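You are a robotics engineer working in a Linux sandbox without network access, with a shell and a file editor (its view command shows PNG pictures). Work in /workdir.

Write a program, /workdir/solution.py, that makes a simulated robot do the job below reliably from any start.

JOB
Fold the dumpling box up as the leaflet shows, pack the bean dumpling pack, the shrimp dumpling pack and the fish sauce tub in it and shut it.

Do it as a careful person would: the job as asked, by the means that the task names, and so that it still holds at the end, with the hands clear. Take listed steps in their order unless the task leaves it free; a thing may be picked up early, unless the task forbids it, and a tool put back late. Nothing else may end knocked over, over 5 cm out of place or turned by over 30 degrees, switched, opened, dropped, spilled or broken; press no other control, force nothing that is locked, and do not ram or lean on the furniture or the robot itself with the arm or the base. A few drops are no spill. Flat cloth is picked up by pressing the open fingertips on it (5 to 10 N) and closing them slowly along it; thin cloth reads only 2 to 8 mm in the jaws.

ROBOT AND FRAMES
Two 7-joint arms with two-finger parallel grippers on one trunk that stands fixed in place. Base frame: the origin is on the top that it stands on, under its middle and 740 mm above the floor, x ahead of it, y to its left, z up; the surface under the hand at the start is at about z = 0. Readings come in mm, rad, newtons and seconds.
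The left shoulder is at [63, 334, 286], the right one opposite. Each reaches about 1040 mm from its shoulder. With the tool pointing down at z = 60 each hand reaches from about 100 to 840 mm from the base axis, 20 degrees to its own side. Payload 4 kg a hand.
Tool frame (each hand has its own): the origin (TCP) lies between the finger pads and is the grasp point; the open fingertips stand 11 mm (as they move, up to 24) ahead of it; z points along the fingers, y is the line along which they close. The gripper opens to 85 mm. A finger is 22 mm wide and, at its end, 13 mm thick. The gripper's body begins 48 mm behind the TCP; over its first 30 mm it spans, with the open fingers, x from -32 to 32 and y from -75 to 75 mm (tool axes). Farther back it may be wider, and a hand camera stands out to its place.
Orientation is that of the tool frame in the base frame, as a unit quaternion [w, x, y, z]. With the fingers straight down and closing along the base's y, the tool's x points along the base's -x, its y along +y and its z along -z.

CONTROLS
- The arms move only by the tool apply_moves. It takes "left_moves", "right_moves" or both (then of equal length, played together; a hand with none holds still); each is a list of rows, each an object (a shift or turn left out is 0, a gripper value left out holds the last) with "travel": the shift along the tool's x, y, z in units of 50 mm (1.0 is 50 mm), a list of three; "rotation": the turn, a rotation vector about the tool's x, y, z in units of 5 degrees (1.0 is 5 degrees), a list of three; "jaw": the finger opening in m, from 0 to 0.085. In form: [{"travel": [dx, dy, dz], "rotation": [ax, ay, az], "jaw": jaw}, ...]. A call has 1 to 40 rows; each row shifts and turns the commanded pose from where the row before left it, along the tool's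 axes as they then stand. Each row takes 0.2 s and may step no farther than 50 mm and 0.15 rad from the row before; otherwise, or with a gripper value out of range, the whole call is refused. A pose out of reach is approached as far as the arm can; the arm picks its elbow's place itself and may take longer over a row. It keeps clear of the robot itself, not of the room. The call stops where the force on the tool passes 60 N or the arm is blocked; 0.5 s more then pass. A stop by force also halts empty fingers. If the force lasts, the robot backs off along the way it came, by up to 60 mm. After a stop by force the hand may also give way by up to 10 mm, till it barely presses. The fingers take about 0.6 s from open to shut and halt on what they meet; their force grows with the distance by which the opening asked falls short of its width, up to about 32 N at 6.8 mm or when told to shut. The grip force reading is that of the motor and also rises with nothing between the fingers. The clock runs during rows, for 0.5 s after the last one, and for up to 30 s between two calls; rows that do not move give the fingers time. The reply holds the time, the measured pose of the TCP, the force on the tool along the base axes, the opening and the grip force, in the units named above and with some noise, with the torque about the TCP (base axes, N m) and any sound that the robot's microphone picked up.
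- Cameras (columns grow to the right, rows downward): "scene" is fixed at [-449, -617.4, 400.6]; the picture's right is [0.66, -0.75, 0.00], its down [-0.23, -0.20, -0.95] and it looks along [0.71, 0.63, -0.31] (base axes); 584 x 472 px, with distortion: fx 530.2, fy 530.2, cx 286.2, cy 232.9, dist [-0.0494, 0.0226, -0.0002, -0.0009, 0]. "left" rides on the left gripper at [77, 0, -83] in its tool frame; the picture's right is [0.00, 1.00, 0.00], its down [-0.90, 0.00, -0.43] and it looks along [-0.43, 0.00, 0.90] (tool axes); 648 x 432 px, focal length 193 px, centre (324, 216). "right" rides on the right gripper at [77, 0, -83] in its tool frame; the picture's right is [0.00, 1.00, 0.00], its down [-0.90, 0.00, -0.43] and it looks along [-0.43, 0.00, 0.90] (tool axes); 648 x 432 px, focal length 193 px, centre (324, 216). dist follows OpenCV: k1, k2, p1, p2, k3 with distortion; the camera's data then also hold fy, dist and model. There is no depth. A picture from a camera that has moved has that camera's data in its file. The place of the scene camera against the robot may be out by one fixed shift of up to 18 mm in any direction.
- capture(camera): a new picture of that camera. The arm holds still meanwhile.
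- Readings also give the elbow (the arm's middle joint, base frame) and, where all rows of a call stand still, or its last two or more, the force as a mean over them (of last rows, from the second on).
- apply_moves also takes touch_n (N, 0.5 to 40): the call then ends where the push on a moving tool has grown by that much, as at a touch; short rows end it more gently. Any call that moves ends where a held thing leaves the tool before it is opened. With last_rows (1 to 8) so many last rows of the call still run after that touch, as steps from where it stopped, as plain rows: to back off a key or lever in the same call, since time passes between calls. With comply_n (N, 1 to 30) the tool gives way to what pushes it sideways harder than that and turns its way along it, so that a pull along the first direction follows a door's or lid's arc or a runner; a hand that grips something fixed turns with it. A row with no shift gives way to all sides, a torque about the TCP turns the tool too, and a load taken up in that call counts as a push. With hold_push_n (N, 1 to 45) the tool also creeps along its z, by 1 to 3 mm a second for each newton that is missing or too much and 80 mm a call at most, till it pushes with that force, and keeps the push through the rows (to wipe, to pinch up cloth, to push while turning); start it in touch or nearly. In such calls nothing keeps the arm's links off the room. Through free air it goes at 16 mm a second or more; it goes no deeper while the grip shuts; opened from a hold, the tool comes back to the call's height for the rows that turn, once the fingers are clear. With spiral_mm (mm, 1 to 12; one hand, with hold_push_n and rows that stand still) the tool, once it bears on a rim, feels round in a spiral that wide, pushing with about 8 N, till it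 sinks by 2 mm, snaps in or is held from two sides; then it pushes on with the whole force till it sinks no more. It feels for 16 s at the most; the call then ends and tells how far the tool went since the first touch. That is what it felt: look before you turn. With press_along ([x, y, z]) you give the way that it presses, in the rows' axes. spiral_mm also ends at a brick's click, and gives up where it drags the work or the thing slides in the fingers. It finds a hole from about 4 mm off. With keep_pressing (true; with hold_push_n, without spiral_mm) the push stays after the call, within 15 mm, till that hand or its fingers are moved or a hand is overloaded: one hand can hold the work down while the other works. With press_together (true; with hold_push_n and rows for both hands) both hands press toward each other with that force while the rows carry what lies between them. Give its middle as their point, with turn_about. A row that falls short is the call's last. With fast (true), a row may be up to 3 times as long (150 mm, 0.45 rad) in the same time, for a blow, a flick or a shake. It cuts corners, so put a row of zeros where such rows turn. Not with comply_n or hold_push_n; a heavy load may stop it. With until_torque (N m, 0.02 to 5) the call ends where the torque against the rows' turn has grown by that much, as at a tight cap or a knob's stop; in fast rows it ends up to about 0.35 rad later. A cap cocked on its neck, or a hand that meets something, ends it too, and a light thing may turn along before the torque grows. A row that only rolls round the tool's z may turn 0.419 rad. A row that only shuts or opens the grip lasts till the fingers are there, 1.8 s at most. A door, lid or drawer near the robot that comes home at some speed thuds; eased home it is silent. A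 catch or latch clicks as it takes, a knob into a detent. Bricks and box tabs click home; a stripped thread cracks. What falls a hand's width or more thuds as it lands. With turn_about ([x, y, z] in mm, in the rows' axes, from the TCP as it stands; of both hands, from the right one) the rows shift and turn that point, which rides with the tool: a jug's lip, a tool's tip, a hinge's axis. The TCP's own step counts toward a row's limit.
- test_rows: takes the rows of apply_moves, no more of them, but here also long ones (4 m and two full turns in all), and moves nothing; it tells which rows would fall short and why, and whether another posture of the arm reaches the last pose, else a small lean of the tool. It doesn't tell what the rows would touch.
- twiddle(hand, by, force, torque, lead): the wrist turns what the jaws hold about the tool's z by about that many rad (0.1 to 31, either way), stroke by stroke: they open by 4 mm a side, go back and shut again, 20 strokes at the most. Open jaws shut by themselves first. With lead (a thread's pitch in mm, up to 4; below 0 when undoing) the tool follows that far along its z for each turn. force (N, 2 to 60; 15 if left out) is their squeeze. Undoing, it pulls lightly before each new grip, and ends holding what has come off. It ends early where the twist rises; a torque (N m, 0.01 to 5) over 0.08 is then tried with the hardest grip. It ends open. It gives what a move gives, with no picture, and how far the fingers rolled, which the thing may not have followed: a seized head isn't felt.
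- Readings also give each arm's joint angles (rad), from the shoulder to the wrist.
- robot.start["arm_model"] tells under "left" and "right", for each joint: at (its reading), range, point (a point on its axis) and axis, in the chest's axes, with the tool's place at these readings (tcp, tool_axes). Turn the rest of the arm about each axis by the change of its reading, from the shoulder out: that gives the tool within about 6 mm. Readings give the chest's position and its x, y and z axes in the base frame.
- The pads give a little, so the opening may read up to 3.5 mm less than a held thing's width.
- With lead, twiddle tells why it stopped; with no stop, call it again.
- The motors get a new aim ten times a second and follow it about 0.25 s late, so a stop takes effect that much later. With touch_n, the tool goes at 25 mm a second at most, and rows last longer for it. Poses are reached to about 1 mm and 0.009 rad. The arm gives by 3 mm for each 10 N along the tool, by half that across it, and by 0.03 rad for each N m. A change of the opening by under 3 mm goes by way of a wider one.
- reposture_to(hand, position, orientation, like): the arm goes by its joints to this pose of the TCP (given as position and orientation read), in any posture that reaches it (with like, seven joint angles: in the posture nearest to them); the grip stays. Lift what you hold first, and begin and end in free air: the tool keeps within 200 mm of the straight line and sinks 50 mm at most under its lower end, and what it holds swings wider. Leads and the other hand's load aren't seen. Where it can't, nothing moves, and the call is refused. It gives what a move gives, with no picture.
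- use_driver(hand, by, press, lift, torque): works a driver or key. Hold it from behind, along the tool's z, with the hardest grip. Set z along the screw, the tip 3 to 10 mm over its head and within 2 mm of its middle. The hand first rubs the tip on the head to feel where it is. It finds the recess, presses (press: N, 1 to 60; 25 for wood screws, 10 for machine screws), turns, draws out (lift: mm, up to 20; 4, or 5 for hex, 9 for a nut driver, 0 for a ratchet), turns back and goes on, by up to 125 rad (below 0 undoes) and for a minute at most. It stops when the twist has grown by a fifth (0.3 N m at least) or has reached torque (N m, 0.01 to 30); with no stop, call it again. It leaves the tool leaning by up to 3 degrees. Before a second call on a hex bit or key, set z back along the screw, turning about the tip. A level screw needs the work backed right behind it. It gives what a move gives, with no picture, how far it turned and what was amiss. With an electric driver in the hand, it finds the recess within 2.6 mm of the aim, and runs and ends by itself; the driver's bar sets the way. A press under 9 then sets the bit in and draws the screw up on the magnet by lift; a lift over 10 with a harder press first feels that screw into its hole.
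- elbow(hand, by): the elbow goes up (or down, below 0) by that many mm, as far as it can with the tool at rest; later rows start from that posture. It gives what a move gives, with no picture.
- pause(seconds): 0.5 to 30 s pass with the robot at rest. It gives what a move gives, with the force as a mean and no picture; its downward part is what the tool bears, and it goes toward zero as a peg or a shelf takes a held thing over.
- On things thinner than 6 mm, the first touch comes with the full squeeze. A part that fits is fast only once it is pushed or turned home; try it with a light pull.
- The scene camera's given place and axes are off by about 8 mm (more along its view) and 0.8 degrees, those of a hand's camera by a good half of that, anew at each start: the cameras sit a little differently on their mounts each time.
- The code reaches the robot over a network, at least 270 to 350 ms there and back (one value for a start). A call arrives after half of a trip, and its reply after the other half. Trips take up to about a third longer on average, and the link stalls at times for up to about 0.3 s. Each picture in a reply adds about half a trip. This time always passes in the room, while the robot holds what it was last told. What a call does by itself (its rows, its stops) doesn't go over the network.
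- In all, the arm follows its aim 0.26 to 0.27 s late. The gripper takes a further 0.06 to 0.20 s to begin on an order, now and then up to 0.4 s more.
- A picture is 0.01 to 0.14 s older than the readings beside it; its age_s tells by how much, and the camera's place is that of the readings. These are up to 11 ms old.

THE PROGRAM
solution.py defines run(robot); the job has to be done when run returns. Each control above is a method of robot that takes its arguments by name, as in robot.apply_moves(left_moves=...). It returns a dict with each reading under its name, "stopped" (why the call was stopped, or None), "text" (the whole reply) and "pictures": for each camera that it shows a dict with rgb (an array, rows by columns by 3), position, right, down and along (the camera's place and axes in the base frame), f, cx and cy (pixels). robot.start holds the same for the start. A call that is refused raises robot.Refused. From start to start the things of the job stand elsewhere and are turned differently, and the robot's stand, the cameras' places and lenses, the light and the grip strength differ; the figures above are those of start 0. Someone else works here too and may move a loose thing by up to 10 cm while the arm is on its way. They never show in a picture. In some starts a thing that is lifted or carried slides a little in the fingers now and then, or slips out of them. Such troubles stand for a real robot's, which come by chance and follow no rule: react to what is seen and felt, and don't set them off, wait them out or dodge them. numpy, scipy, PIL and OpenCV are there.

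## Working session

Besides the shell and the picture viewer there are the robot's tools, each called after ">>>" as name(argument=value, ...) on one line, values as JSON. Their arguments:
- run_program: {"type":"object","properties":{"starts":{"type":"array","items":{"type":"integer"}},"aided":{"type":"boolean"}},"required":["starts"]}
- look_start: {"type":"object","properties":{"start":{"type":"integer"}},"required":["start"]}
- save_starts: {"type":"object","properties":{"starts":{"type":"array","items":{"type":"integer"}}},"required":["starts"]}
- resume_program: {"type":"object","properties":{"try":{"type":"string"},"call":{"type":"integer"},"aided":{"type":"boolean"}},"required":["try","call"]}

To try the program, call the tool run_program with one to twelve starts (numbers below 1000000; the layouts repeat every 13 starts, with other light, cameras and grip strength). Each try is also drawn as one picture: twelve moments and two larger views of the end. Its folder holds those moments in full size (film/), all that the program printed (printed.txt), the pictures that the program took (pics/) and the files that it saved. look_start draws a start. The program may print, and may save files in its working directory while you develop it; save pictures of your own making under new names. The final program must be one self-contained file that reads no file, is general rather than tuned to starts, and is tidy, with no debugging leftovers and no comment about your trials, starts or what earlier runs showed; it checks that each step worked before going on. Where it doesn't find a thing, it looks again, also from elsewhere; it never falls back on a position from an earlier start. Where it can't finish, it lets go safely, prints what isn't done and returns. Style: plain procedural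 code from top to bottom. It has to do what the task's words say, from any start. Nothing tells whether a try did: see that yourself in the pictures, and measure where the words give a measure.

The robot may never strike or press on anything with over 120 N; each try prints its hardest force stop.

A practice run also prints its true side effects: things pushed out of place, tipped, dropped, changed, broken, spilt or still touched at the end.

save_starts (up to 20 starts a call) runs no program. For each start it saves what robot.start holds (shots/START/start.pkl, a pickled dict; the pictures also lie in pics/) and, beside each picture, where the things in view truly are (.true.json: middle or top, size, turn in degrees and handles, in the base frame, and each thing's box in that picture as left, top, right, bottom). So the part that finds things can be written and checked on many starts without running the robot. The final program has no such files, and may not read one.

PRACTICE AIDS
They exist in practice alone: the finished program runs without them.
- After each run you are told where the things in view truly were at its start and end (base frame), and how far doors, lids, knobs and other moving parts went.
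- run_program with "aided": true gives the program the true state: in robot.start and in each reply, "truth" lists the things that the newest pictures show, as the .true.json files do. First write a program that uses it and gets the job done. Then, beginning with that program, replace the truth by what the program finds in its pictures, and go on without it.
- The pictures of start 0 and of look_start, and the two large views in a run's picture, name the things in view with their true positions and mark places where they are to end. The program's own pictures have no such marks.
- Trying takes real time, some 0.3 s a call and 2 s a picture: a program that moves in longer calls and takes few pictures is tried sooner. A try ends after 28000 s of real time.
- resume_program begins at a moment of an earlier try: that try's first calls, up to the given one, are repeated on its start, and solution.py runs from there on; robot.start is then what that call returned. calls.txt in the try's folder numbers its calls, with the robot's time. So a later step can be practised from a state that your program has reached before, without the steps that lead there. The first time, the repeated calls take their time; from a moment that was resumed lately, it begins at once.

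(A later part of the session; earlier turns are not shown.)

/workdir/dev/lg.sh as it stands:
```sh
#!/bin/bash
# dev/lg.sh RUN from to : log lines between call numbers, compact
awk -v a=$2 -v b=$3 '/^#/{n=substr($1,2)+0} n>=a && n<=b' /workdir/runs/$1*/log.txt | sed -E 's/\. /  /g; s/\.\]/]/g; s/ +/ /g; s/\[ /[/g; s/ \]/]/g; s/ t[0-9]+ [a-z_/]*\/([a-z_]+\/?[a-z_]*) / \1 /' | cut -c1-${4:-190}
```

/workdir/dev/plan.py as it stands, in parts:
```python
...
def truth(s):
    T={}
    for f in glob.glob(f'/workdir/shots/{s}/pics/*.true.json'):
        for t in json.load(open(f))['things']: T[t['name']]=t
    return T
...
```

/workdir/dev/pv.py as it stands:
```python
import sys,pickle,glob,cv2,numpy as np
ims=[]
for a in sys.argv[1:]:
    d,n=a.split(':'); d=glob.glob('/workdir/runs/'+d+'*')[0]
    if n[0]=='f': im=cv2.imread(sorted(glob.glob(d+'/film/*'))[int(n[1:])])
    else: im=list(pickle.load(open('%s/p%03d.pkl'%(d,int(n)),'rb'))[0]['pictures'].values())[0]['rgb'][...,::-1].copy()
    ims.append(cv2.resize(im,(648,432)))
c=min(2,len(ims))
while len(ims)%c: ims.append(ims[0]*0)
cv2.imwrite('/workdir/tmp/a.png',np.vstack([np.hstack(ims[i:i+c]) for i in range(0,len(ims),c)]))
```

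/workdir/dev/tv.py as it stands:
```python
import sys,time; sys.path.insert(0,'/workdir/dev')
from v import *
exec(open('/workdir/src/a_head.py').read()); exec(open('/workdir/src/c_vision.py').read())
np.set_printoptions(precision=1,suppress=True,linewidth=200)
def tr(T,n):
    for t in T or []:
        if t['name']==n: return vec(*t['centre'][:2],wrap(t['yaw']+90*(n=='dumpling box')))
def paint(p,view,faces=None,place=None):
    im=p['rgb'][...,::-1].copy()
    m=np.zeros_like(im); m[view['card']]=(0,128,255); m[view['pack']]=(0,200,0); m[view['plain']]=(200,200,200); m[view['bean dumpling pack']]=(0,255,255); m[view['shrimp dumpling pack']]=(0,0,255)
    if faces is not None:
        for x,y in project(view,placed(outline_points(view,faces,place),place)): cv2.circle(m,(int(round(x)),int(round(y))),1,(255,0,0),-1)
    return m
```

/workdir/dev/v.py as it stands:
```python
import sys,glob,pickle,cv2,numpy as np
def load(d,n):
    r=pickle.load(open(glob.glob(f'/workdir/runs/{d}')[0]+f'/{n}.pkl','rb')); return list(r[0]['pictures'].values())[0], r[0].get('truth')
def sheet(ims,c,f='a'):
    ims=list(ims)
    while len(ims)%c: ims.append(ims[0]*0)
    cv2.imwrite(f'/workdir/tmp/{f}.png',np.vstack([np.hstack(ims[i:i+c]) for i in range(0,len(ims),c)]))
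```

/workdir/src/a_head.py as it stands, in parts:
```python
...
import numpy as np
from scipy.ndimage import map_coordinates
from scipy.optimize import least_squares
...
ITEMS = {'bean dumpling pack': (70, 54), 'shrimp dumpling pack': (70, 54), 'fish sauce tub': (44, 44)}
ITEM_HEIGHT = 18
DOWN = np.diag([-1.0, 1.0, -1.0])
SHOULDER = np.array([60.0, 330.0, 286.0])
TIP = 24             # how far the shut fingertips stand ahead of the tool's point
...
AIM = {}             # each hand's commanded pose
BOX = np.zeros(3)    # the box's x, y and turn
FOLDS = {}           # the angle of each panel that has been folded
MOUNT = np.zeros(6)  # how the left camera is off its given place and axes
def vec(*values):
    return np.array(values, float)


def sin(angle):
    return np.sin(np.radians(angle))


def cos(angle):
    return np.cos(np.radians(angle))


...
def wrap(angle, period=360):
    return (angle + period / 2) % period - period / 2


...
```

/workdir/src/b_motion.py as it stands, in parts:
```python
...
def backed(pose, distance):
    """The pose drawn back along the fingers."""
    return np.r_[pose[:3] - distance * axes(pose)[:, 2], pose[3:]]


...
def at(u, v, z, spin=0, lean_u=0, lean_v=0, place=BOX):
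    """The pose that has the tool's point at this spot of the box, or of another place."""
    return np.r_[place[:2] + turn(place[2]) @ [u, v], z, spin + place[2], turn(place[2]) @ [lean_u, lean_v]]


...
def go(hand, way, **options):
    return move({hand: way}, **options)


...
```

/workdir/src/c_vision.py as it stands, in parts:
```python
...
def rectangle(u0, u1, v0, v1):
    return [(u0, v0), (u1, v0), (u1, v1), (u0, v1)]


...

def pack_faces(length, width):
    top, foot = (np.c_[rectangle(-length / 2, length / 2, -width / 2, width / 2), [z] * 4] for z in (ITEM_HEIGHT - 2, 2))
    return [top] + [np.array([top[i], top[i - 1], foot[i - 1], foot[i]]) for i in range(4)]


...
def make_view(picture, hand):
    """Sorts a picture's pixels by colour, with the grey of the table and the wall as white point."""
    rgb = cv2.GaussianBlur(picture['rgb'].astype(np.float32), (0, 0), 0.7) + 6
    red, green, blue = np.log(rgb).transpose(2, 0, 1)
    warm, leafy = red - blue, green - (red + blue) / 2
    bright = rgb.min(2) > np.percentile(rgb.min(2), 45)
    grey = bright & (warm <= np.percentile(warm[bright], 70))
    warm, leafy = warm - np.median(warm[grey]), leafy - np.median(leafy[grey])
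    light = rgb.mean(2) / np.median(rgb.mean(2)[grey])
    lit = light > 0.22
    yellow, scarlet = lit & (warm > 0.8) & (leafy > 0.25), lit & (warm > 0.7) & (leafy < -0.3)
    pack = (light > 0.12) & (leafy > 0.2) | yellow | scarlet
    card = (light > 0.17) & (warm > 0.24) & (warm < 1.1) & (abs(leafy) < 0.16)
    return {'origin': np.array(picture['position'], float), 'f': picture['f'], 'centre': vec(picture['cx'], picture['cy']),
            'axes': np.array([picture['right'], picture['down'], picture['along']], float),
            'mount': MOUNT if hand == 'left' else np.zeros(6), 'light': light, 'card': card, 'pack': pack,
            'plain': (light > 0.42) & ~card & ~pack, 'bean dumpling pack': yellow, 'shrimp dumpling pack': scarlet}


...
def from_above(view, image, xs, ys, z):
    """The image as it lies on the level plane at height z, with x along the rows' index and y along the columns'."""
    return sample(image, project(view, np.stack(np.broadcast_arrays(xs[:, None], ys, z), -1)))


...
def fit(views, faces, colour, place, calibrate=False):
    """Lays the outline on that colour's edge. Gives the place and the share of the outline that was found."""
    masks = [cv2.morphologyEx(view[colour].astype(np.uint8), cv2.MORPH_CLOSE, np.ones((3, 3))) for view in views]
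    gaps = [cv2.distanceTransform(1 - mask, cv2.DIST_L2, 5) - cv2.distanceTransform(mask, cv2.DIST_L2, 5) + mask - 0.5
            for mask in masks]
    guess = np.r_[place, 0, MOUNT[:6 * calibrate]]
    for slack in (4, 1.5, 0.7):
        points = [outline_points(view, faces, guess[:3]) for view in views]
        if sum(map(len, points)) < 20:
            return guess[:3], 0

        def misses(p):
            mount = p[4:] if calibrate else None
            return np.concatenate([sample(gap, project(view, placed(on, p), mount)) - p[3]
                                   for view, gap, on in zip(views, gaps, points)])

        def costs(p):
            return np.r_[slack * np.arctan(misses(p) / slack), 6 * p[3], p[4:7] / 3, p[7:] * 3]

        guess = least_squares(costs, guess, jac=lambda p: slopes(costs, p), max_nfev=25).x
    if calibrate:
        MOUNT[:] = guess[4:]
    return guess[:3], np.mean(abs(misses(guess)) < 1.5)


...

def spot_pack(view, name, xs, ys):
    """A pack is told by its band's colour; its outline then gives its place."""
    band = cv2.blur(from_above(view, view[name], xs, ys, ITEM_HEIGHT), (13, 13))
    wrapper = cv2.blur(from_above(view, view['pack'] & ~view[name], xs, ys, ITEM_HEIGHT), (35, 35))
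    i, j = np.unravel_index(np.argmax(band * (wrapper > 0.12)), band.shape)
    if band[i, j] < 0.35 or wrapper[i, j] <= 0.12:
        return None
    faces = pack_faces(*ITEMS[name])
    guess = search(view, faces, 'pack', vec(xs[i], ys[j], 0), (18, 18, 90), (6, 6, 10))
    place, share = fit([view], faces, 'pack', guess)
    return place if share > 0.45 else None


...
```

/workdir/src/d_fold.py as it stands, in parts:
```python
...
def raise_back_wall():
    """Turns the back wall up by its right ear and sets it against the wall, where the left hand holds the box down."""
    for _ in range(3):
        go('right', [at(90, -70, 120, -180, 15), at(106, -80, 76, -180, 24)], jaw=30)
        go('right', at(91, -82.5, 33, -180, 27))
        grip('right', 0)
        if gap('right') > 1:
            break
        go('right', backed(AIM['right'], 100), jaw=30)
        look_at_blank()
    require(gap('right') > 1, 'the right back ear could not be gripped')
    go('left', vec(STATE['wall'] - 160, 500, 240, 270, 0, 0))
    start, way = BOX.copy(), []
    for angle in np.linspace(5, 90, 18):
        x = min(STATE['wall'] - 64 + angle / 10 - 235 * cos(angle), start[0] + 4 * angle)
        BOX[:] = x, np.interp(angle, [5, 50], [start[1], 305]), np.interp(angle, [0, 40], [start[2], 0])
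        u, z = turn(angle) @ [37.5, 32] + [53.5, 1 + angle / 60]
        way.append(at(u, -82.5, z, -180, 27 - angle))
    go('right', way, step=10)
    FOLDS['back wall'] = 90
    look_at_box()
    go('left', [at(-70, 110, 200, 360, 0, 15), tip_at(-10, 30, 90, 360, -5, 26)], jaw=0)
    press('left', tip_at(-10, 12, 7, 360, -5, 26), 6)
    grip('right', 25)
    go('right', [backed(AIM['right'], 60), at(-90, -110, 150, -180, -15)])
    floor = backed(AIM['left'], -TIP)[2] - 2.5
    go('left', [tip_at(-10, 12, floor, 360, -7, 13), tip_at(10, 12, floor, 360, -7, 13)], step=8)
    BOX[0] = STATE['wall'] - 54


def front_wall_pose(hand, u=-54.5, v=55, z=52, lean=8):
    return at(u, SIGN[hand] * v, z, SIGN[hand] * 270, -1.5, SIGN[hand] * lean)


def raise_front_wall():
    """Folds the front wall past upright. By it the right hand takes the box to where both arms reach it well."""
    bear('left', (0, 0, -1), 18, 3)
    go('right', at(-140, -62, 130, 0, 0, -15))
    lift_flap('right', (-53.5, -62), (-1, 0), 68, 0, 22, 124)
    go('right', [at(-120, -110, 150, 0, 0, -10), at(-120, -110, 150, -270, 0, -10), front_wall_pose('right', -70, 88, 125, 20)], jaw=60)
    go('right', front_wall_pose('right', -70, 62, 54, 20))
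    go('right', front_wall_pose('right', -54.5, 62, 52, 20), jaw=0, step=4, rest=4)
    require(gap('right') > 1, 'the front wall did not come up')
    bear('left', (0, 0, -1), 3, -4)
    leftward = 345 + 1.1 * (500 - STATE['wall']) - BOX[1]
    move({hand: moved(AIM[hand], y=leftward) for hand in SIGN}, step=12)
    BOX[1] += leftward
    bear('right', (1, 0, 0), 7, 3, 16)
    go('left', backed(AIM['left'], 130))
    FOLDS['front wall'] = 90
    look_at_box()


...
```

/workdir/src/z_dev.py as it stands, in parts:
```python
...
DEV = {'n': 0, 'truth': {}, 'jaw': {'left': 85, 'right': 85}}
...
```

```bash
cd /workdir; dev/lg.sh 045_start2 110 120 330; echo; grep '>>\|WRIST\|MARK\|leant' runs/045_start11/log.txt | cut -c1-130; n=$(grep 'MARK.*raise_back' runs/045_start11/log.txt | cut -d' ' -f2); dev/lg.sh 045_start11 $((n+8)) $((n+45)) 200 | sed 's/lbe=9[0-9] //; s/rbe=9[0-9] //'
```

```text
#110 press bw=90 lbe=93 rbe=90 B[395 306 1] y0 t0 | l [-12.2 23.6 28.5] e[-0.2 1.1 0] F[-0.7 0.2 0.1] g0.2 
#111 bear bw=90 lbe=93 rbe=90 B[395 306 1] y0 t0 | l [-11.9 23.6 27.1] e[0.1 1.1 0.6] F[0.5 -0.5 2.1] g0.2 
#112 bear bw=90 lbe=93 rbe=90 B[395 306 1] y0 t0 | l [-11.8 23.6 26.6] e[0.2 1.1 1.4] F[0.2 -0.3 4.5] g0.2 
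#113 grip bw=90 lbe=93 rbe=90 B[395 306 1] y0 t0 | r [19.6 -84.8 38.2] e[-2.2 -0.4 -1.8] F[0.1 0 0.5] g25.0 
#114 t273 raise_back_wall bw=90 lbe=93 rbe=90 B[395 306 1] y0 t0 | r [-28.5 -82 62.9] e[61.5 27.8 -87.1] F[-0.1 -0.6 0.2] g25.0 ['right hand out of reach, approached as far as the arm can: row 2 (row 2: the arm would meet the other arm; sho']
MARK 114 end

MARK 0 get_ready
WRIST get_ready left [300. 150. 310. 360.  -0.  -0.] x 410 d 449..495
MARK 4 find_blank
  >> blank [189.1 205.3  10.8] 0.9581430745814308 [-4.9  0.1 -1.1 -0.2  0.1  0. ]
MARK 10 feel_wall
WRIST feel_wall left [550.2 190.5 209.1   0.  -25.    0. ] x 419 d 300..436
  >> wall 500.0996881617556
MARK 13 survey_test
MARK 18 drag_blank
  >> box [188.8 205.6  10.7]
  >> box [190.3 255.4   5.5]
  >> box [193.  265.8   3.7]
MARK 44 crease_back_ear
  >> box [192.9 266.2   3.6]
  >> angle right back ear 75 [-1734. -1518. -1163.  -664.   -59.     0.     0.]
MARK 69 crease_back_ear
  >> box [192.9 265.    3.6]
  >> angle left back ear 90 [-1095. -1015.  -854.  -619.  -328.   -18.     0.]
MARK 97 raise_back_wall
WRIST raise_back_wall right [ 303.7  191.8   76.  -176.4   24.     1.5] x 430 d 533..650
WRIST raise_back_wall right [ 288.9  188.4   33.  -176.4   26.9    1.7] x 430 d 644..646
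WRIST raise_back_wall/grip right [ 288.9  188.2   32.5 -176.4   26.9    1.7] x 429 d 644..644
  >> box [445.9 309.3  -0.1]
MARK 112 raise_front_wall
  >> box [446.  347.   -0.2]
MARK 141 fold_front_ears
MARK 157 fold_sides
  >> clicks 2
  >> box [445.5 348.1  -0.4]
  >> clicks 2
  >> box [445.2 347.   -0.3]
MARK 219 end
#105 t249 raise_back_wall bw=89 B[444 309 2] y0 t1 | l [-11 41.6 109.2] e[1 1.1 -2.3] F[0.6 -0.5 -0.5] g0.0 
#106 press bw=89 fw=1 B[444 309 2] y0 t1 | l [-12.2 22.2 42.3] e[-0.2 -0.3 -0.2] F[0.1 0.1 -1.3] g0.0 
#107 press bw=89 fw=1 B[444 309 2] y0 t1 | l [-12.1 24.5 28.4] e[-0.1 2 -0.1] F[0 -0.6 0.7] g0.0 
#108 bear bw=89 fw=1 B[444 309 2] y0 t1 | l [-11.9 24.1 27.6] e[0.1 1.6 1.1] F[0.1 0 2.1] g0.0 
#109 bear bw=89 fw=1 B[444 309 1] y0 t0 | l [-11.9 24.4 26.6] e[0.1 1.9 1.4] F[-0.3 -0.1 5.4] g0.0 
#110 grip bw=89 fw=1 l=1 B[444 309 1] y0 t0 | r [21.2 -83.3 41] e[0.3 2 0.6] F[-0.1 0 -0.3] g24.9 
#111 t262 raise_back_wall bw=89 fw=1 l=1 B[444 309 1] y0 t0 | r [-89.1 -110.6 146.8] e[0.9 -0.6 -3.2] F[-0.2 0.2 0.2] g24.9 
#112 t264 raise_back_wall bw=90 B[446 310 1] y0 t0 | l [7.1 18.8 26.6] e[0 1.5 2.2] F[-4.5 -0.4 7] g0.0 
MARK 112 raise_front_wall
#113 bear bw=90 B[446 310 1] y0 t0 | l [6.9 18.8 26.2] e[0 1.5 4.8] F[-3.8 0.2 12.8] g0.0 
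#114 bear bw=90 B[446 310 1] y0 t0 | l [6.9 18.8 26.1] e[0 1.5 6.4] F[-4.9 -0.1 18.4] g0.0 
#115 t274 raise_front_wall bw=90 B[446 310 1] y0 t0 | r [-140.2 -63.7 129.7] e[-0.2 -1.7 -0.3] F[-0.2 -0.1 0.1] g24.9 
#116 lift_flap bw=90 B[446 310 1] y0 t0 | r [-139 -72.5 78.6] e[0.5 -1.5 1.9] F[-0 0.1 -0.3] g0.1 
#117 lift_flap bw=90 B[446 310 1] y0 t0 | r [-138.6 -72.5 36] e[0.9 -1.5 -0.7] F[0.3 0.2 -0.2] g0.1 
#118 lift_flap bw=90 B[446 310 1] y0 t0 | r [-139.7 -71.2 26.7] e[-0.2 -0.2 -0] F[-0.4 -0.8 -0.1] g0.1 
#119 bear bw=90 B[446 310 1] y0 t0 | r [-139.6 -70.3 27.1] e[-0.1 0.7 0.9] F[0.2 -0 -0.3] g0.1 
#120 bear bw=90 B[446 310 1] y0 t0 | r [-139.6 -70.3 25.2] e[-0.1 0.4 0.3] F[0.1 -0.2 -0.1] g0.1 
#121 bear bw=90 B[446 310 1] y0 t0 | r [-139.5 -70.2 25] e[0.1 0.4 1.5] F[1.2 0 2.3] g0.1 
#122 lift_flap bw=90 B[446 310 1] y0 t0 | r [-134.1 -70 24.8] e[-1.6 1 1.3] F[-1.3 -0.9 2.7] g0.1 
#123 bear bw=90 B[446 310 1] y0 t0 | r [-132.5 -70.2 25.1] e[-3.5 0.7 1.6] F[-4 0.1 4.2] g0.1 
#124 bear bw=90 B[446 310 1] y0 t0 | r [-132.4 -70.2 25.1] e[-5.5 0.7 1.6] F[-5.6 -0.6 4.7] g0.1 
#125 lift_flap bw=90 fw=27 B[446 310 1] y0 t0 | r [-124.4 -71.3 55.4] e[-5.6 -0.3 -2.1] F[-5.3 -2.5 1] g0.1 
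#126 lift_flap bw=90 fw=8 B[446 310 1] y0 t0 | r [-139.7 -71.1 57.1] e[-1.4 -0.1 -0.4] F[0.6 -0.2 -0.8] g0.1 
#127 lift_flap bw=90 fw=8 B[446 310 1] y0 t0 | r [-132.3 -70.7 25.1] e[-3.6 0.2 -0.4] F[-0.9 -0.8 1.2] g0.1 
#128 lift_flap bw=90 fw=63 B[446 310 1] y0 t0 | r [-96.5 -71.7 73] e[-1.1 -0.7 -0.2] F[-1.5 -0.3 0.6] g0.1 
#129 lift_flap bw=90 fw=123 B[446 310 1] y0 t0 | r [-37.7 -70 68.2] e[-1.8 1 1.4] F[-3.8 -1 1.7] g0.1 
#130 lift_flap bw=90 fw=64 B[446 310 1] y0 t0 | r [-78.9 -69.7 132.8] e[0.5 1.3 1.3] F[0.8 0 -1] g0.1 
#131 t314 raise_front_wall bw=90 fw=64 B[446 310 1] y0 t0 | r [-68 -86.2 126.7] e[2 1.8 1.7] F[0.5 0.4 -0.2] g60.4 
#132 t316 raise_front_wall bw=90 fw=64 B[446 310 1] y0 t0 | r [-71 -61.7 55.9] e[-1 0.3 1.9] F[0.2 0.5 -0.3] g60.4 
#133 t319 raise_front_wall bw=90 fw=89 B[445 309 1] y0 t0 | r [-56 -61.4 57.2] e[-1.5 0.6 5.2] F[-2.4 -3.7 7.4] g1.9 
#134 bear bw=90 fw=88 B[445 309 1] y0 t0 | l [7.6 19 26.5] e[0.7 1.7 2.8] F[-2.9 0.1 9.1] g0.0 
#135 bear bw=90 fw=88 B[445 310 1] y0 t0 | l [7.6 19 27.3] e[0.7 1.7 1.6] F[-0.9 0.9 3.9] g0.0 
#136 t325 raise_front_wall bw=90 fw=88 B[445 344 1] y0 t0 | l [8.1 57.1 26.8] e[1.3 4.1 1.1] F[-0.1 0.1 4] g0.0 | r [-56.1 -26.7 56.4] e[-1.5 -0.4 4.4] F[-0.9 -4 6.5] g1.9 
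#137 bear bw=90 fw=89 B[445 344 1] y0 t0 | r [-55.3 -61.9 56.2] e[-3.8 0.1 4.2] F[-3.2 -4.1 6.7] g1.9 
#138 bear bw=90 fw=89 B[446 345 1] y0 t0 | r [-54.5 -61.1 56.2] e[-5.2 0.9 4.2] F[-5.5 -6.3 9.5] g1.9 
#139 t331 raise_front_wall bw=90 fw=89 B[446 346 1] y0 t0 | l [-6.7 47.1 151.6] e[2.2 0.5 0.2] F[-0.1 0.2 1.1] g0.0 
#140 find_box bw=90 fw=89 B[446 347 1] y0 t0 | l [-82.6 60.3 241.7] e[-1.5 0.4 1.7] F[-0.1 -0.1 0.1] g84.9 
#141 PIC raise_front_wall/look_at_box/find_box
 >> box [446 347 -0.2]
MARK 141 fold_front_ears
#142 turn_front_ear bw=90 fw=89 B[446 347 1] y0 t0 | l [-106.3 113.9 118.4] e[-1.3 -1.1 -1.6] F[0.2 -0.1 -0.9] g40.7 
```

```bash
cd /workdir; python3 - <<'P'
s=open('src/d_fold.py').read()
s=s.replace("go('right', [backed(AIM['right'], 60), at(-90, -110, 150, -180, -15)])","go('right', [at(5, -88, 100, -180, -50), at(-90, -130, 150, -180, -15)], step=25)")
s=s.replace("front_wall_pose('right', -70, 62, 54, 20)","front_wall_pose('right', -70, 62, 57, 20)").replace("front_wall_pose('right', -54.5, 62, 52, 20)","front_wall_pose('right', -54.5, 62, 58, 20)")
open('src/d_fold.py','w').write(s)
P
python3 dev/pv.py 042_start0:15 042_start0:17 042_start4:15 042_start2:15
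```

```text
(no output)
```

View /workdir/tmp/a.png

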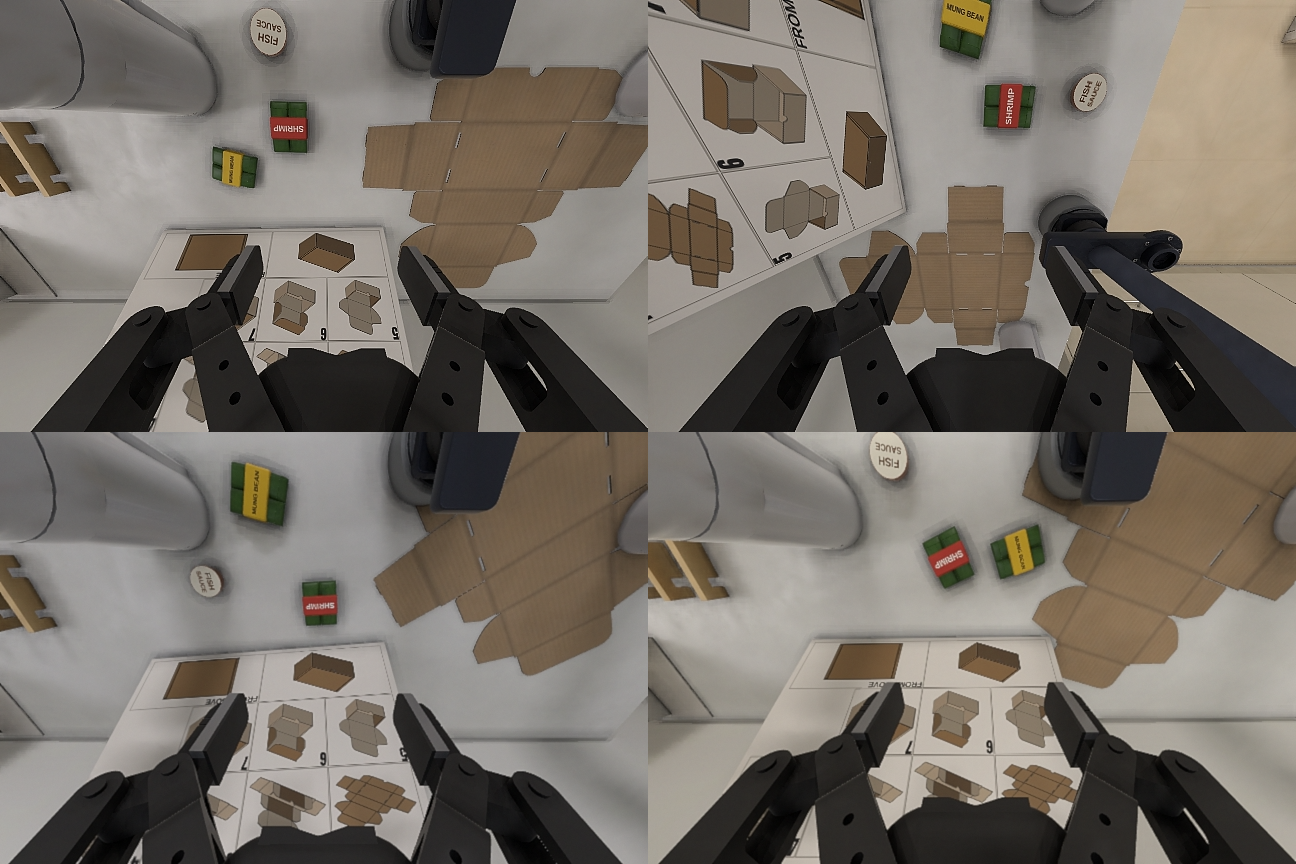

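```bash
cd /workdir; python3 - <<'P'
s=open('src/c_vision.py').read()
a=s.index("def spot_pack(")
s=s[:a]+'''def spot_pack(view, name, xs, ys, z):
    """A pack is told by the colour of the band across its middle."""
    band, wrapper = (from_above(view, mask, xs, ys, z) > 0.5 for mask in (view[name], view['pack'] & ~view[name]))
    band = cv2.morphologyEx(band.astype(np.uint8), cv2.MORPH_CLOSE, np.ones((7, 7)))
    found = []
    for contour in cv2.findContours(band, cv2.RETR_EXTERNAL, cv2.CHAIN_APPROX_NONE)[0]:
        (j, i), (across, along), angle = cv2.minAreaRect(contour)
        if 400 < cv2.contourArea(contour) * PITCH ** 2 < 2600 and cv2.blur(wrapper * 1.0, (35, 35))[int(i), int(j)] > 0.1:
            guess = vec(xs[0] + PITCH * i, ys[0] + PITCH * j, 90 * (along > across) - angle)
            found.append(fit([view], pack_faces(*ITEMS[name], z), 'pack', guess))
    place, share = max(found, key=lambda result: result[1], default=(None, 0))
    trace(name, place, share)  #DEV
    return place if share > 0.4 else None


def spot_tub(view, xs, ys, z):
    """The tub's lid is a bright, lettered disc with a darker ring all round it."""
    light, radius = from_above(view, view['light'], xs, ys, z), ITEMS['fish sauce tub'][0] / 2

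    def circle(r):
        shifts = [np.float32([[1, 0, -r * sin(angle) / PITCH], [0, 1, -r * cos(angle) / PITCH]]) for angle in range(0, 360, 20)]
        return np.array([cv2.warpAffine(light, shift, light.shape[::-1]) for shift in shifts])

    rim, ring = circle(radius - 3), circle(radius + 3)
    brightness = np.maximum(np.median(rim, 0), 0.01)
    letters = cv2.blur(light, (11, 11)) / brightness
    drops = np.sort(np.minimum((rim - ring) / brightness, 0.3), 0)
    score = drops[1:].mean(0) * (drops[2] > 0.02) * (np.sort(rim, 0)[2] > 0.75 * brightness)
    score *= (brightness > 0.75) * (letters > 0.5) * (letters < 0.93)
    i, j = np.unravel_index(np.argmax(score), score.shape)
    trace('tub', xs[i], ys[j], score[i, j], brightness[i, j], letters[i, j], drops[2, i, j])  #DEV
    if score[i, j] < 0.13:
        return None
    peak = np.argwhere(score > 0.85 * score[i, j])
    i, j = peak[np.linalg.norm(peak - [i, j], axis=1) < 4].mean(0)
    return vec(xs[0] + PITCH * i, ys[0] + PITCH * j, 0)


def spot_item(view, name, middle, reach, z=ITEM_HEIGHT):
    """The place of an item whose top is at height z and within that reach of the middle, or None."""
    xs, ys = (np.arange(value - reach - 40, value + reach + 40, PITCH) for value in middle[:2])
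    return spot_tub(view, xs, ys, z) if 'tub' in name else spot_pack(view, name, xs, ys, z)
'''
s=s.replace("def pack_faces(length, width):\n    top, foot = (np.c_[rectangle(-length / 2, length / 2, -width / 2, width / 2), [z] * 4] for z in (ITEM_HEIGHT - 2, 2))",
"def pack_faces(length, width, z):\n    outline = rectangle(-length / 2, length / 2, -width / 2, width / 2)\n    top, foot = (np.c_[outline, [z - below] * 4] for below in (2, ITEM_HEIGHT - 2))")
s=s.replace("""    masks = [cv2.morphologyEx(view[colour].astype(np.uint8), cv2.MORPH_CLOSE, np.ones((3, 3))) for view in views]
""","""    masks = [cv2.morphologyEx(view[colour].astype(np.uint8), cv2.MORPH_CLOSE, np.ones((3, 3))) for view in views]
""")
s=s.replace("    pack = (light > 0.12) & (leafy > 0.2) | yellow | scarlet\n","    pack = binary_fill_holes(binary_closing((light > 0.08) & (leafy > 0.2) | yellow | scarlet, np.ones((3, 3))))\n")
open('src/c_vision.py','w').write(s)
s=open('src/a_head.py').read()
s=s.replace("import map_coordinates","import binary_closing, binary_fill_holes, map_coordinates").replace("ITEM_HEIGHT = 18\n","ITEM_HEIGHT = 18\nPITCH = 2.0          # the grid on which the table is searched for items\n")
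open('src/a_head.py','w').write(s)
P
cat > dev/ti.py <<'E'
exec(open('/workdir/dev/tv.py').read())
import pickle, glob, plan
TR=[]
def trace(*a): TR.append(a)
def pic(f):
    r,folds,box,mount,w=pickle.load(open(f,'rb')); h,p=list(r['pictures'].items())[0]
    FOLDS.clear(); FOLDS.update(folds); BOX[:]=box; MOUNT[:]=mount
    return p,make_view(p,h),r.get('truth'),w
E
python3 - <<'P'
exec(open('/workdir/dev/ti.py').read())
for f in sorted(glob.glob('runs/042*/p0*.pkl')+glob.glob('runs/045_start11/p*.pkl')[:5]):
    if f[-7:-4] in ('006','008','010'): continue
    p,v,T,w=pic(f); T0=list(plan.truth(int(f.split('start')[1].split('/')[0])).values()); out=[]; t=time.time()
    for n in ITEMS:
        TR.clear(); pl=spot_item(v,n,(150,-100),300); t0=tr(T0,n)
        e=None if pl is None else np.r_[pl[:2]-t0[:2],wrap(pl[2]-t0[2],180)*('tub' not in n)]
        out.append('%s%s %s %s'%(n[:2],'*'*(tr(T,n) is not None),e,np.round(TR[-1][-1 if 'tub' not in n else 3:],2).tolist()))
    print(f[5:],*out,'%.1f'%(time.time()-t))
P
```

```text
042_start0/p015.pkl be* [-0.3  4.9  2.9] [0.57] sh* [-0.4  1.  -0. ] [0.89] fi* [ 0.3  1.7 -0. ] [0.25999999046325684, 1.059999942779541, 0.8299999833106995, 0.14000000059604645] 0.8
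042_start0/p017.pkl be* [-2.1 -1.4 -0.5] [0.85] sh* [ 1.   1.4 -0.2] [0.8] fi* [ 0.  1. -0.] [0.23999999463558197, 0.9900000095367432, 0.8299999833106995, 0.09000000357627869] 0.5
042_start0/p020.pkl be* None [0] sh* None [0] fi* None [0.0, 0.009999999776482582, 132.92999267578125, -0.09000000357627869] 0.4
042_start11/p015.pkl be* [ 1.2 -0.8  1.5] [0.59] sh* [-1.  -0.6  1. ] [0.65] fi* [ 0.   0.5 -0. ] [0.27000001072883606, 1.2699999809265137, 0.8700000047683716, 0.20999999344348907] 0.9
042_start11/p017.pkl be* [ 3.9 -1.6  1.1] [0.47] sh* [ 0.  -0.1  1.2] [0.8] fi* [ 0. -1. -0.] [0.28999999165534973, 1.25, 0.9100000262260437, 0.25999999046325684] 0.5
042_start11/p020.pkl be* None [0] sh* None [0] fi* [-0.3 -1.7 -0. ] [0.1599999964237213, 1.2300000190734863, 0.9100000262260437, 0.05000000074505806] 0.3
042_start2/p015.pkl be* [ 1.5 -3.9  0.5] [0.56] sh* [0.9 0.2 0.7] [0.74] fi* [ 1.5  0.  -0. ] [0.28999999165534973, 1.1399999856948853, 0.8899999856948853, 0.25] 0.9
042_start2/p017.pkl be* [ 1.6 -4.5  0.8] [0.65] sh* [1.  0.7 1.1] [0.67] fi* [ 1.  0. -0.] [0.23999999463558197, 0.9700000286102295, 0.8799999952316284, 0.12999999523162842] 0.9
042_start2/p020.pkl be* [  0.8  10.5 -12.3] [0.55] sh* [  5.7  37.4 -23.8] [0.49] fi* None [0.0, 0.009999999776482582, 21.739999771118164, 0.0] 1.0
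042_start4/p015.pkl be* [ 0.4  4.7 -1.8] [0.54] sh* [-4.1 -1.7 -0.6] [0.54] fi* [-1.7  0.7 -0. ] [0.2800000011920929, 0.9700000286102295, 0.8600000143051147, 0.2199999988079071] 0.8
042_start4/p017.pkl be* [-0.   3.9 -0.2] [0.43] sh* [ 1.3  1.5 -0.2] [0.51] fi* None [0.0, 0.009999999776482582, 0.0, 0.0] 0.8
042_start4/p020.pkl be* [ 0.6 14.2 -6.4] [0.74] sh* [ 3.3 10.1 -1. ] [0.47] fi* None [0.0, 0.009999999776482582, 22.540000915527344, -0.07000000029802322] 0.8
045_start11/p020.pkl be* None [0] sh* None [0] fi* [-1.  0. -0.] [0.1599999964237213, 1.2000000476837158, 0.9200000166893005, 0.05999999865889549] 0.4
045_start11/p032.pkl be* None [0] sh* None [0] fi* None [0.0, 0.009999999776482582, 102.30000305175781, 0.0] 0.3
045_start11/p044.pkl be* None [0] sh* None [0] fi* None [0.0, 0.009999999776482582, 102.33999633789062, 0.0] 0.3
045_start11/p219.pkl be* None [0] sh* None [0] fi* [-1. -1. -0.] [0.1599999964237213, 1.1299999952316284, 0.9200000166893005, 0.05999999865889549] 0.4
```

```bash
cd /workdir; ls; ls src dev; wc -l src/*.py; cat src/a_head.py src/b_motion.py
```

```text
dev
pics
runs
shots
solution.py
src
start0
tmp
dev:
build.py
dry.py
dry2.py
kin.py
lg.sh
lib0.py
lib1.py
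m.py
mk.sh
old
old_st5.txt
plan.py
pv.py
re.sh
rect.py
st1.py
st2.py
st3.py
st4.py
st5.py
st6.py
ti.py
tv.py
v.py

src:
a_head.py
b_motion.py
c_vision.py
d_fold.py
y_run.py
z_dev.py
   57 src/a_head.py
  154 src/b_motion.py
  203 src/c_vision.py
  290 src/d_fold.py
   18 src/y_run.py
   35 src/z_dev.py
  757 total
"""Folds the dumpling box, packs it and shuts it.

The wall behind the table serves as a third hand: the box is folded against it.
Lengths are in mm and angles in degrees. A hand's pose is [x, y, z, spin, lean x, lean y]: spin is the turn about
the upright (0: camera toward -x) and the lean is that of the wrist. Places on the box are (u, v, z), from the
middle of its floor, with u toward the lid and v to the left.
"""
import cv2
import numpy as np
from scipy.ndimage import binary_closing, binary_fill_holes, map_coordinates
from scipy.optimize import least_squares
from scipy.spatial.transform import Rotation

SIGN = {'left': 1, 'right': -1}
OTHER = {'left': 'right', 'right': 'left'}
FORWARD = {'left': 360, 'right': 0}  # the spin at which a hand's camera looks toward the wall
ITEMS = {'bean dumpling pack': (70, 54), 'shrimp dumpling pack': (70, 54), 'fish sauce tub': (44, 44)}
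ITEM_HEIGHT = 18
PITCH = 2.0          # the grid on which the table is searched for items
DOWN = np.diag([-1.0, 1.0, -1.0])
SHOULDER = np.array([60.0, 330.0, 286.0])
TIP = 24             # how far the shut fingertips stand ahead of the tool's point

STATE = {}           # the robot, its last reply and the wall's x
AIM = {}             # each hand's commanded pose
BOX = np.zeros(3)    # the box's x, y and turn
FOLDS = {}           # the angle of each panel that has been folded
MOUNT = np.zeros(6)  # how the left camera is off its given place and axes


def vec(*values):
    return np.array(values, float)


def sin(angle):
    return np.sin(np.radians(angle))


def cos(angle):
    return np.cos(np.radians(angle))


def turn(angle):
    return np.array([[cos(angle), -sin(angle)], [sin(angle), cos(angle)]])


def rotation(*vector):
    return Rotation.from_rotvec(np.radians(vector)).as_matrix()


def wrap(angle, period=360):
    return (angle + period / 2) % period - period / 2


def require(condition, fault):
    if not condition:
        raise RuntimeError(fault)


# ---------------------------------------------------------------- arms

def axes(pose):
    return rotation(-pose[5], pose[4], 0) @ rotation(0, 0, pose[3]) @ DOWN


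def pose_of(position, frame, near_spin):
    up = -frame[:, 2]
    slope = np.hypot(up[0], up[1])
    lean = up[:2] / max(slope, 1e-9) * np.degrees(np.arctan2(slope, up[2]))
    level = rotation(lean[1], -lean[0], 0) @ frame @ DOWN
    return np.r_[position, near_spin + wrap(np.degrees(np.arctan2(level[1, 0], level[0, 0])) - near_spin), lean]


def backed(pose, distance):
    """The pose drawn back along the fingers."""
    return np.r_[pose[:3] - distance * axes(pose)[:, 2], pose[3:]]


def moved(pose, x=0, y=0, z=0):
    return pose + vec(x, y, z, 0, 0, 0)


def at(u, v, z, spin=0, lean_u=0, lean_v=0, place=BOX):
    """The pose that has the tool's point at this spot of the box, or of another place."""
    return np.r_[place[:2] + turn(place[2]) @ [u, v], z, spin + place[2], turn(place[2]) @ [lean_u, lean_v]]


def tip_at(*spot, jaw=0, place=BOX):
    """The same for the fingertips, which come forward as the jaws shut."""
    return backed(at(*spot, place=place), TIP - 13 * (jaw / 85) ** 2.3)


def wrist_from_shoulder(hand, pose):
    """How far the wrist is from the shoulder, and in which direction."""
    x, y, z = backed(pose, 310)[:3] - SHOULDER * [1, SIGN[hand], 1]
    return np.linalg.norm([x, y, z]), np.degrees(np.arctan2(y, x))


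def call(control, **arguments):
    STATE['reply'] = getattr(STATE['robot'], control)(**arguments)
    trace_call(control)  #DEV
    return STATE['reply']


def measured(hand):
    w, x, y, z = STATE['reply'][hand + '_orientation']
    joints = np.degrees(STATE['reply'][hand + '_joint angles'])
    near_spin = AIM[hand][3] if hand in AIM else SIGN[hand] * (180 - joints[6] - joints[0] + joints[2])
    return pose_of(STATE['reply'][hand + '_position'], Rotation.from_quat([x, y, z, w]).as_matrix(), near_spin)


def force(hand):
    return vec(*(STATE['reply'].get(hand + '_mean force') or STATE['reply'][hand + '_wrist_force']))


def gap(hand):
    return STATE['reply'][hand + '_finger_gap']


def row(start, end):
    frame = axes(start)
    return {'travel': (frame.T @ (end[:3] - start[:3]) / 50).tolist(),
            'rotation': (Rotation.from_matrix(frame.T @ axes(end)).as_rotvec(degrees=True) / 5).tolist()}


def in_steps(ways, step, rest):
    """Cuts the hands' ways into equally many short steps, and adds some that stand still."""
    corners = np.stack([np.vstack([AIM[hand], way]) for hand, way in ways.items()], 1)
    poses = []
    for start, end in zip(corners, corners[1:]):
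        length, angle = np.linalg.norm((end - start).reshape(-1, 2, 3), axis=2).max(0)
        poses += list(np.linspace(start, end, 1 + int(np.ceil(max(length / step, angle / 8, 1))))[1:])
    return np.array(poses + poses[-1:] * rest)


def move(ways, jaw=None, step=40, rest=2, **options):
    """Takes one hand or both along their ways. Gives False where a touch that was asked for ended the move."""
    poses = in_steps(ways, step, rest)
    check_way(ways, poses, jaw)  #DEV
    while len(poses):
        rows = {}
        for hand, way in zip(ways, poses[:40].transpose(1, 0, 2)):
            rows[hand + '_moves'] = [row(start, end) for start, end in zip([AIM[hand], *way], way)]
            if jaw is not None:
                rows[hand + '_moves'][0]['jaw'] = jaw / 1000
        reply = call('apply_moves', **rows, **options)
        done = min(len(poses), 40)
        if reply['stopped'] or 'out of reach' in reply['text']:
            reached = np.array([measured(hand) for hand in ways])
            done = 1 + np.argmin(np.linalg.norm(poses[:40] - reached, axis=(1, 2)))
            AIM.update(zip(ways, reached))
            if 'held thing' not in str(reply['stopped']):
                require(reply['stopped'] and options, 'an arm could not go its way')
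                return False
        else:
            AIM.update(zip(ways, poses[done - 1]))
        poses = poses[done:]
    for hand in ways:
        if rest > 1 and np.linalg.norm(force(hand)) < 1.5:
            AIM[hand] = moved(AIM[hand], *0.4 * (measured(hand) - AIM[hand])[:3])
    return True


def go(hand, way, **options):
    return move({hand: way}, **options)


def shift(hand, x=0, y=0, z=0, **options):
    return go(hand, moved(AIM[hand], x, y, z), **options)


def grip(hand, jaw):
    go(hand, AIM[hand], jaw=jaw, rest=4)


def take_posture(hand, pose):
    """Goes to the pose with the elbow up and the wrist's roll at the pose's spin."""
    heading = wrist_from_shoulder(hand, pose)[1]
    like = np.radians([-SIGN[hand] * heading, 23, 0, 103, 0, 52, 180 - SIGN[hand] * (pose[3] - heading)])
    x, y, z, w = Rotation.from_matrix(axes(pose)).as_quat()
    reply = call('reposture_to', hand=hand, position=pose[:3].tolist(), orientation=[w, x, y, z], like=like.tolist())
    require(not reply['stopped'], 'an arm could not take its working posture')
    AIM[hand] = pose


def bear(hand, direction, newtons, first=0, most=10):
    """Goes on in that direction till the hand pushes with about that force, and gives the force."""
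    direction = vec(*direction)
    stiffness = 3.0 if direction[2] else 1.7
    step, gone = first, 0
    for _ in range(6):
        shift(hand, *direction * step, step=5, rest=3)
        gone += step
        push = -force(hand) @ direction
        if abs(push - newtons) < 0.5 + 0.2 * newtons or gone >= most:
            break
        step = min(np.clip((newtons - push) / stiffness, -4, 4) + 0.7 * (push < 0.8), most - gone)
    return push


def press(hand, pose, newtons):
    """Sets the fingertips on the card and presses it to the table."""
    go(hand, moved(pose, z=14))
    go(hand, pose, step=6, rest=0)
    require(bear(hand, (0, 0, -1), newtons, newtons / 3, 14) > newtons / 3, 'the fingers found nothing to press on')


def look(hand='left'):
    reply = STATE['robot'].capture(camera=hand)
    trace_picture(reply)  #DEV
    return make_view(reply['pictures'][hand], hand)
```

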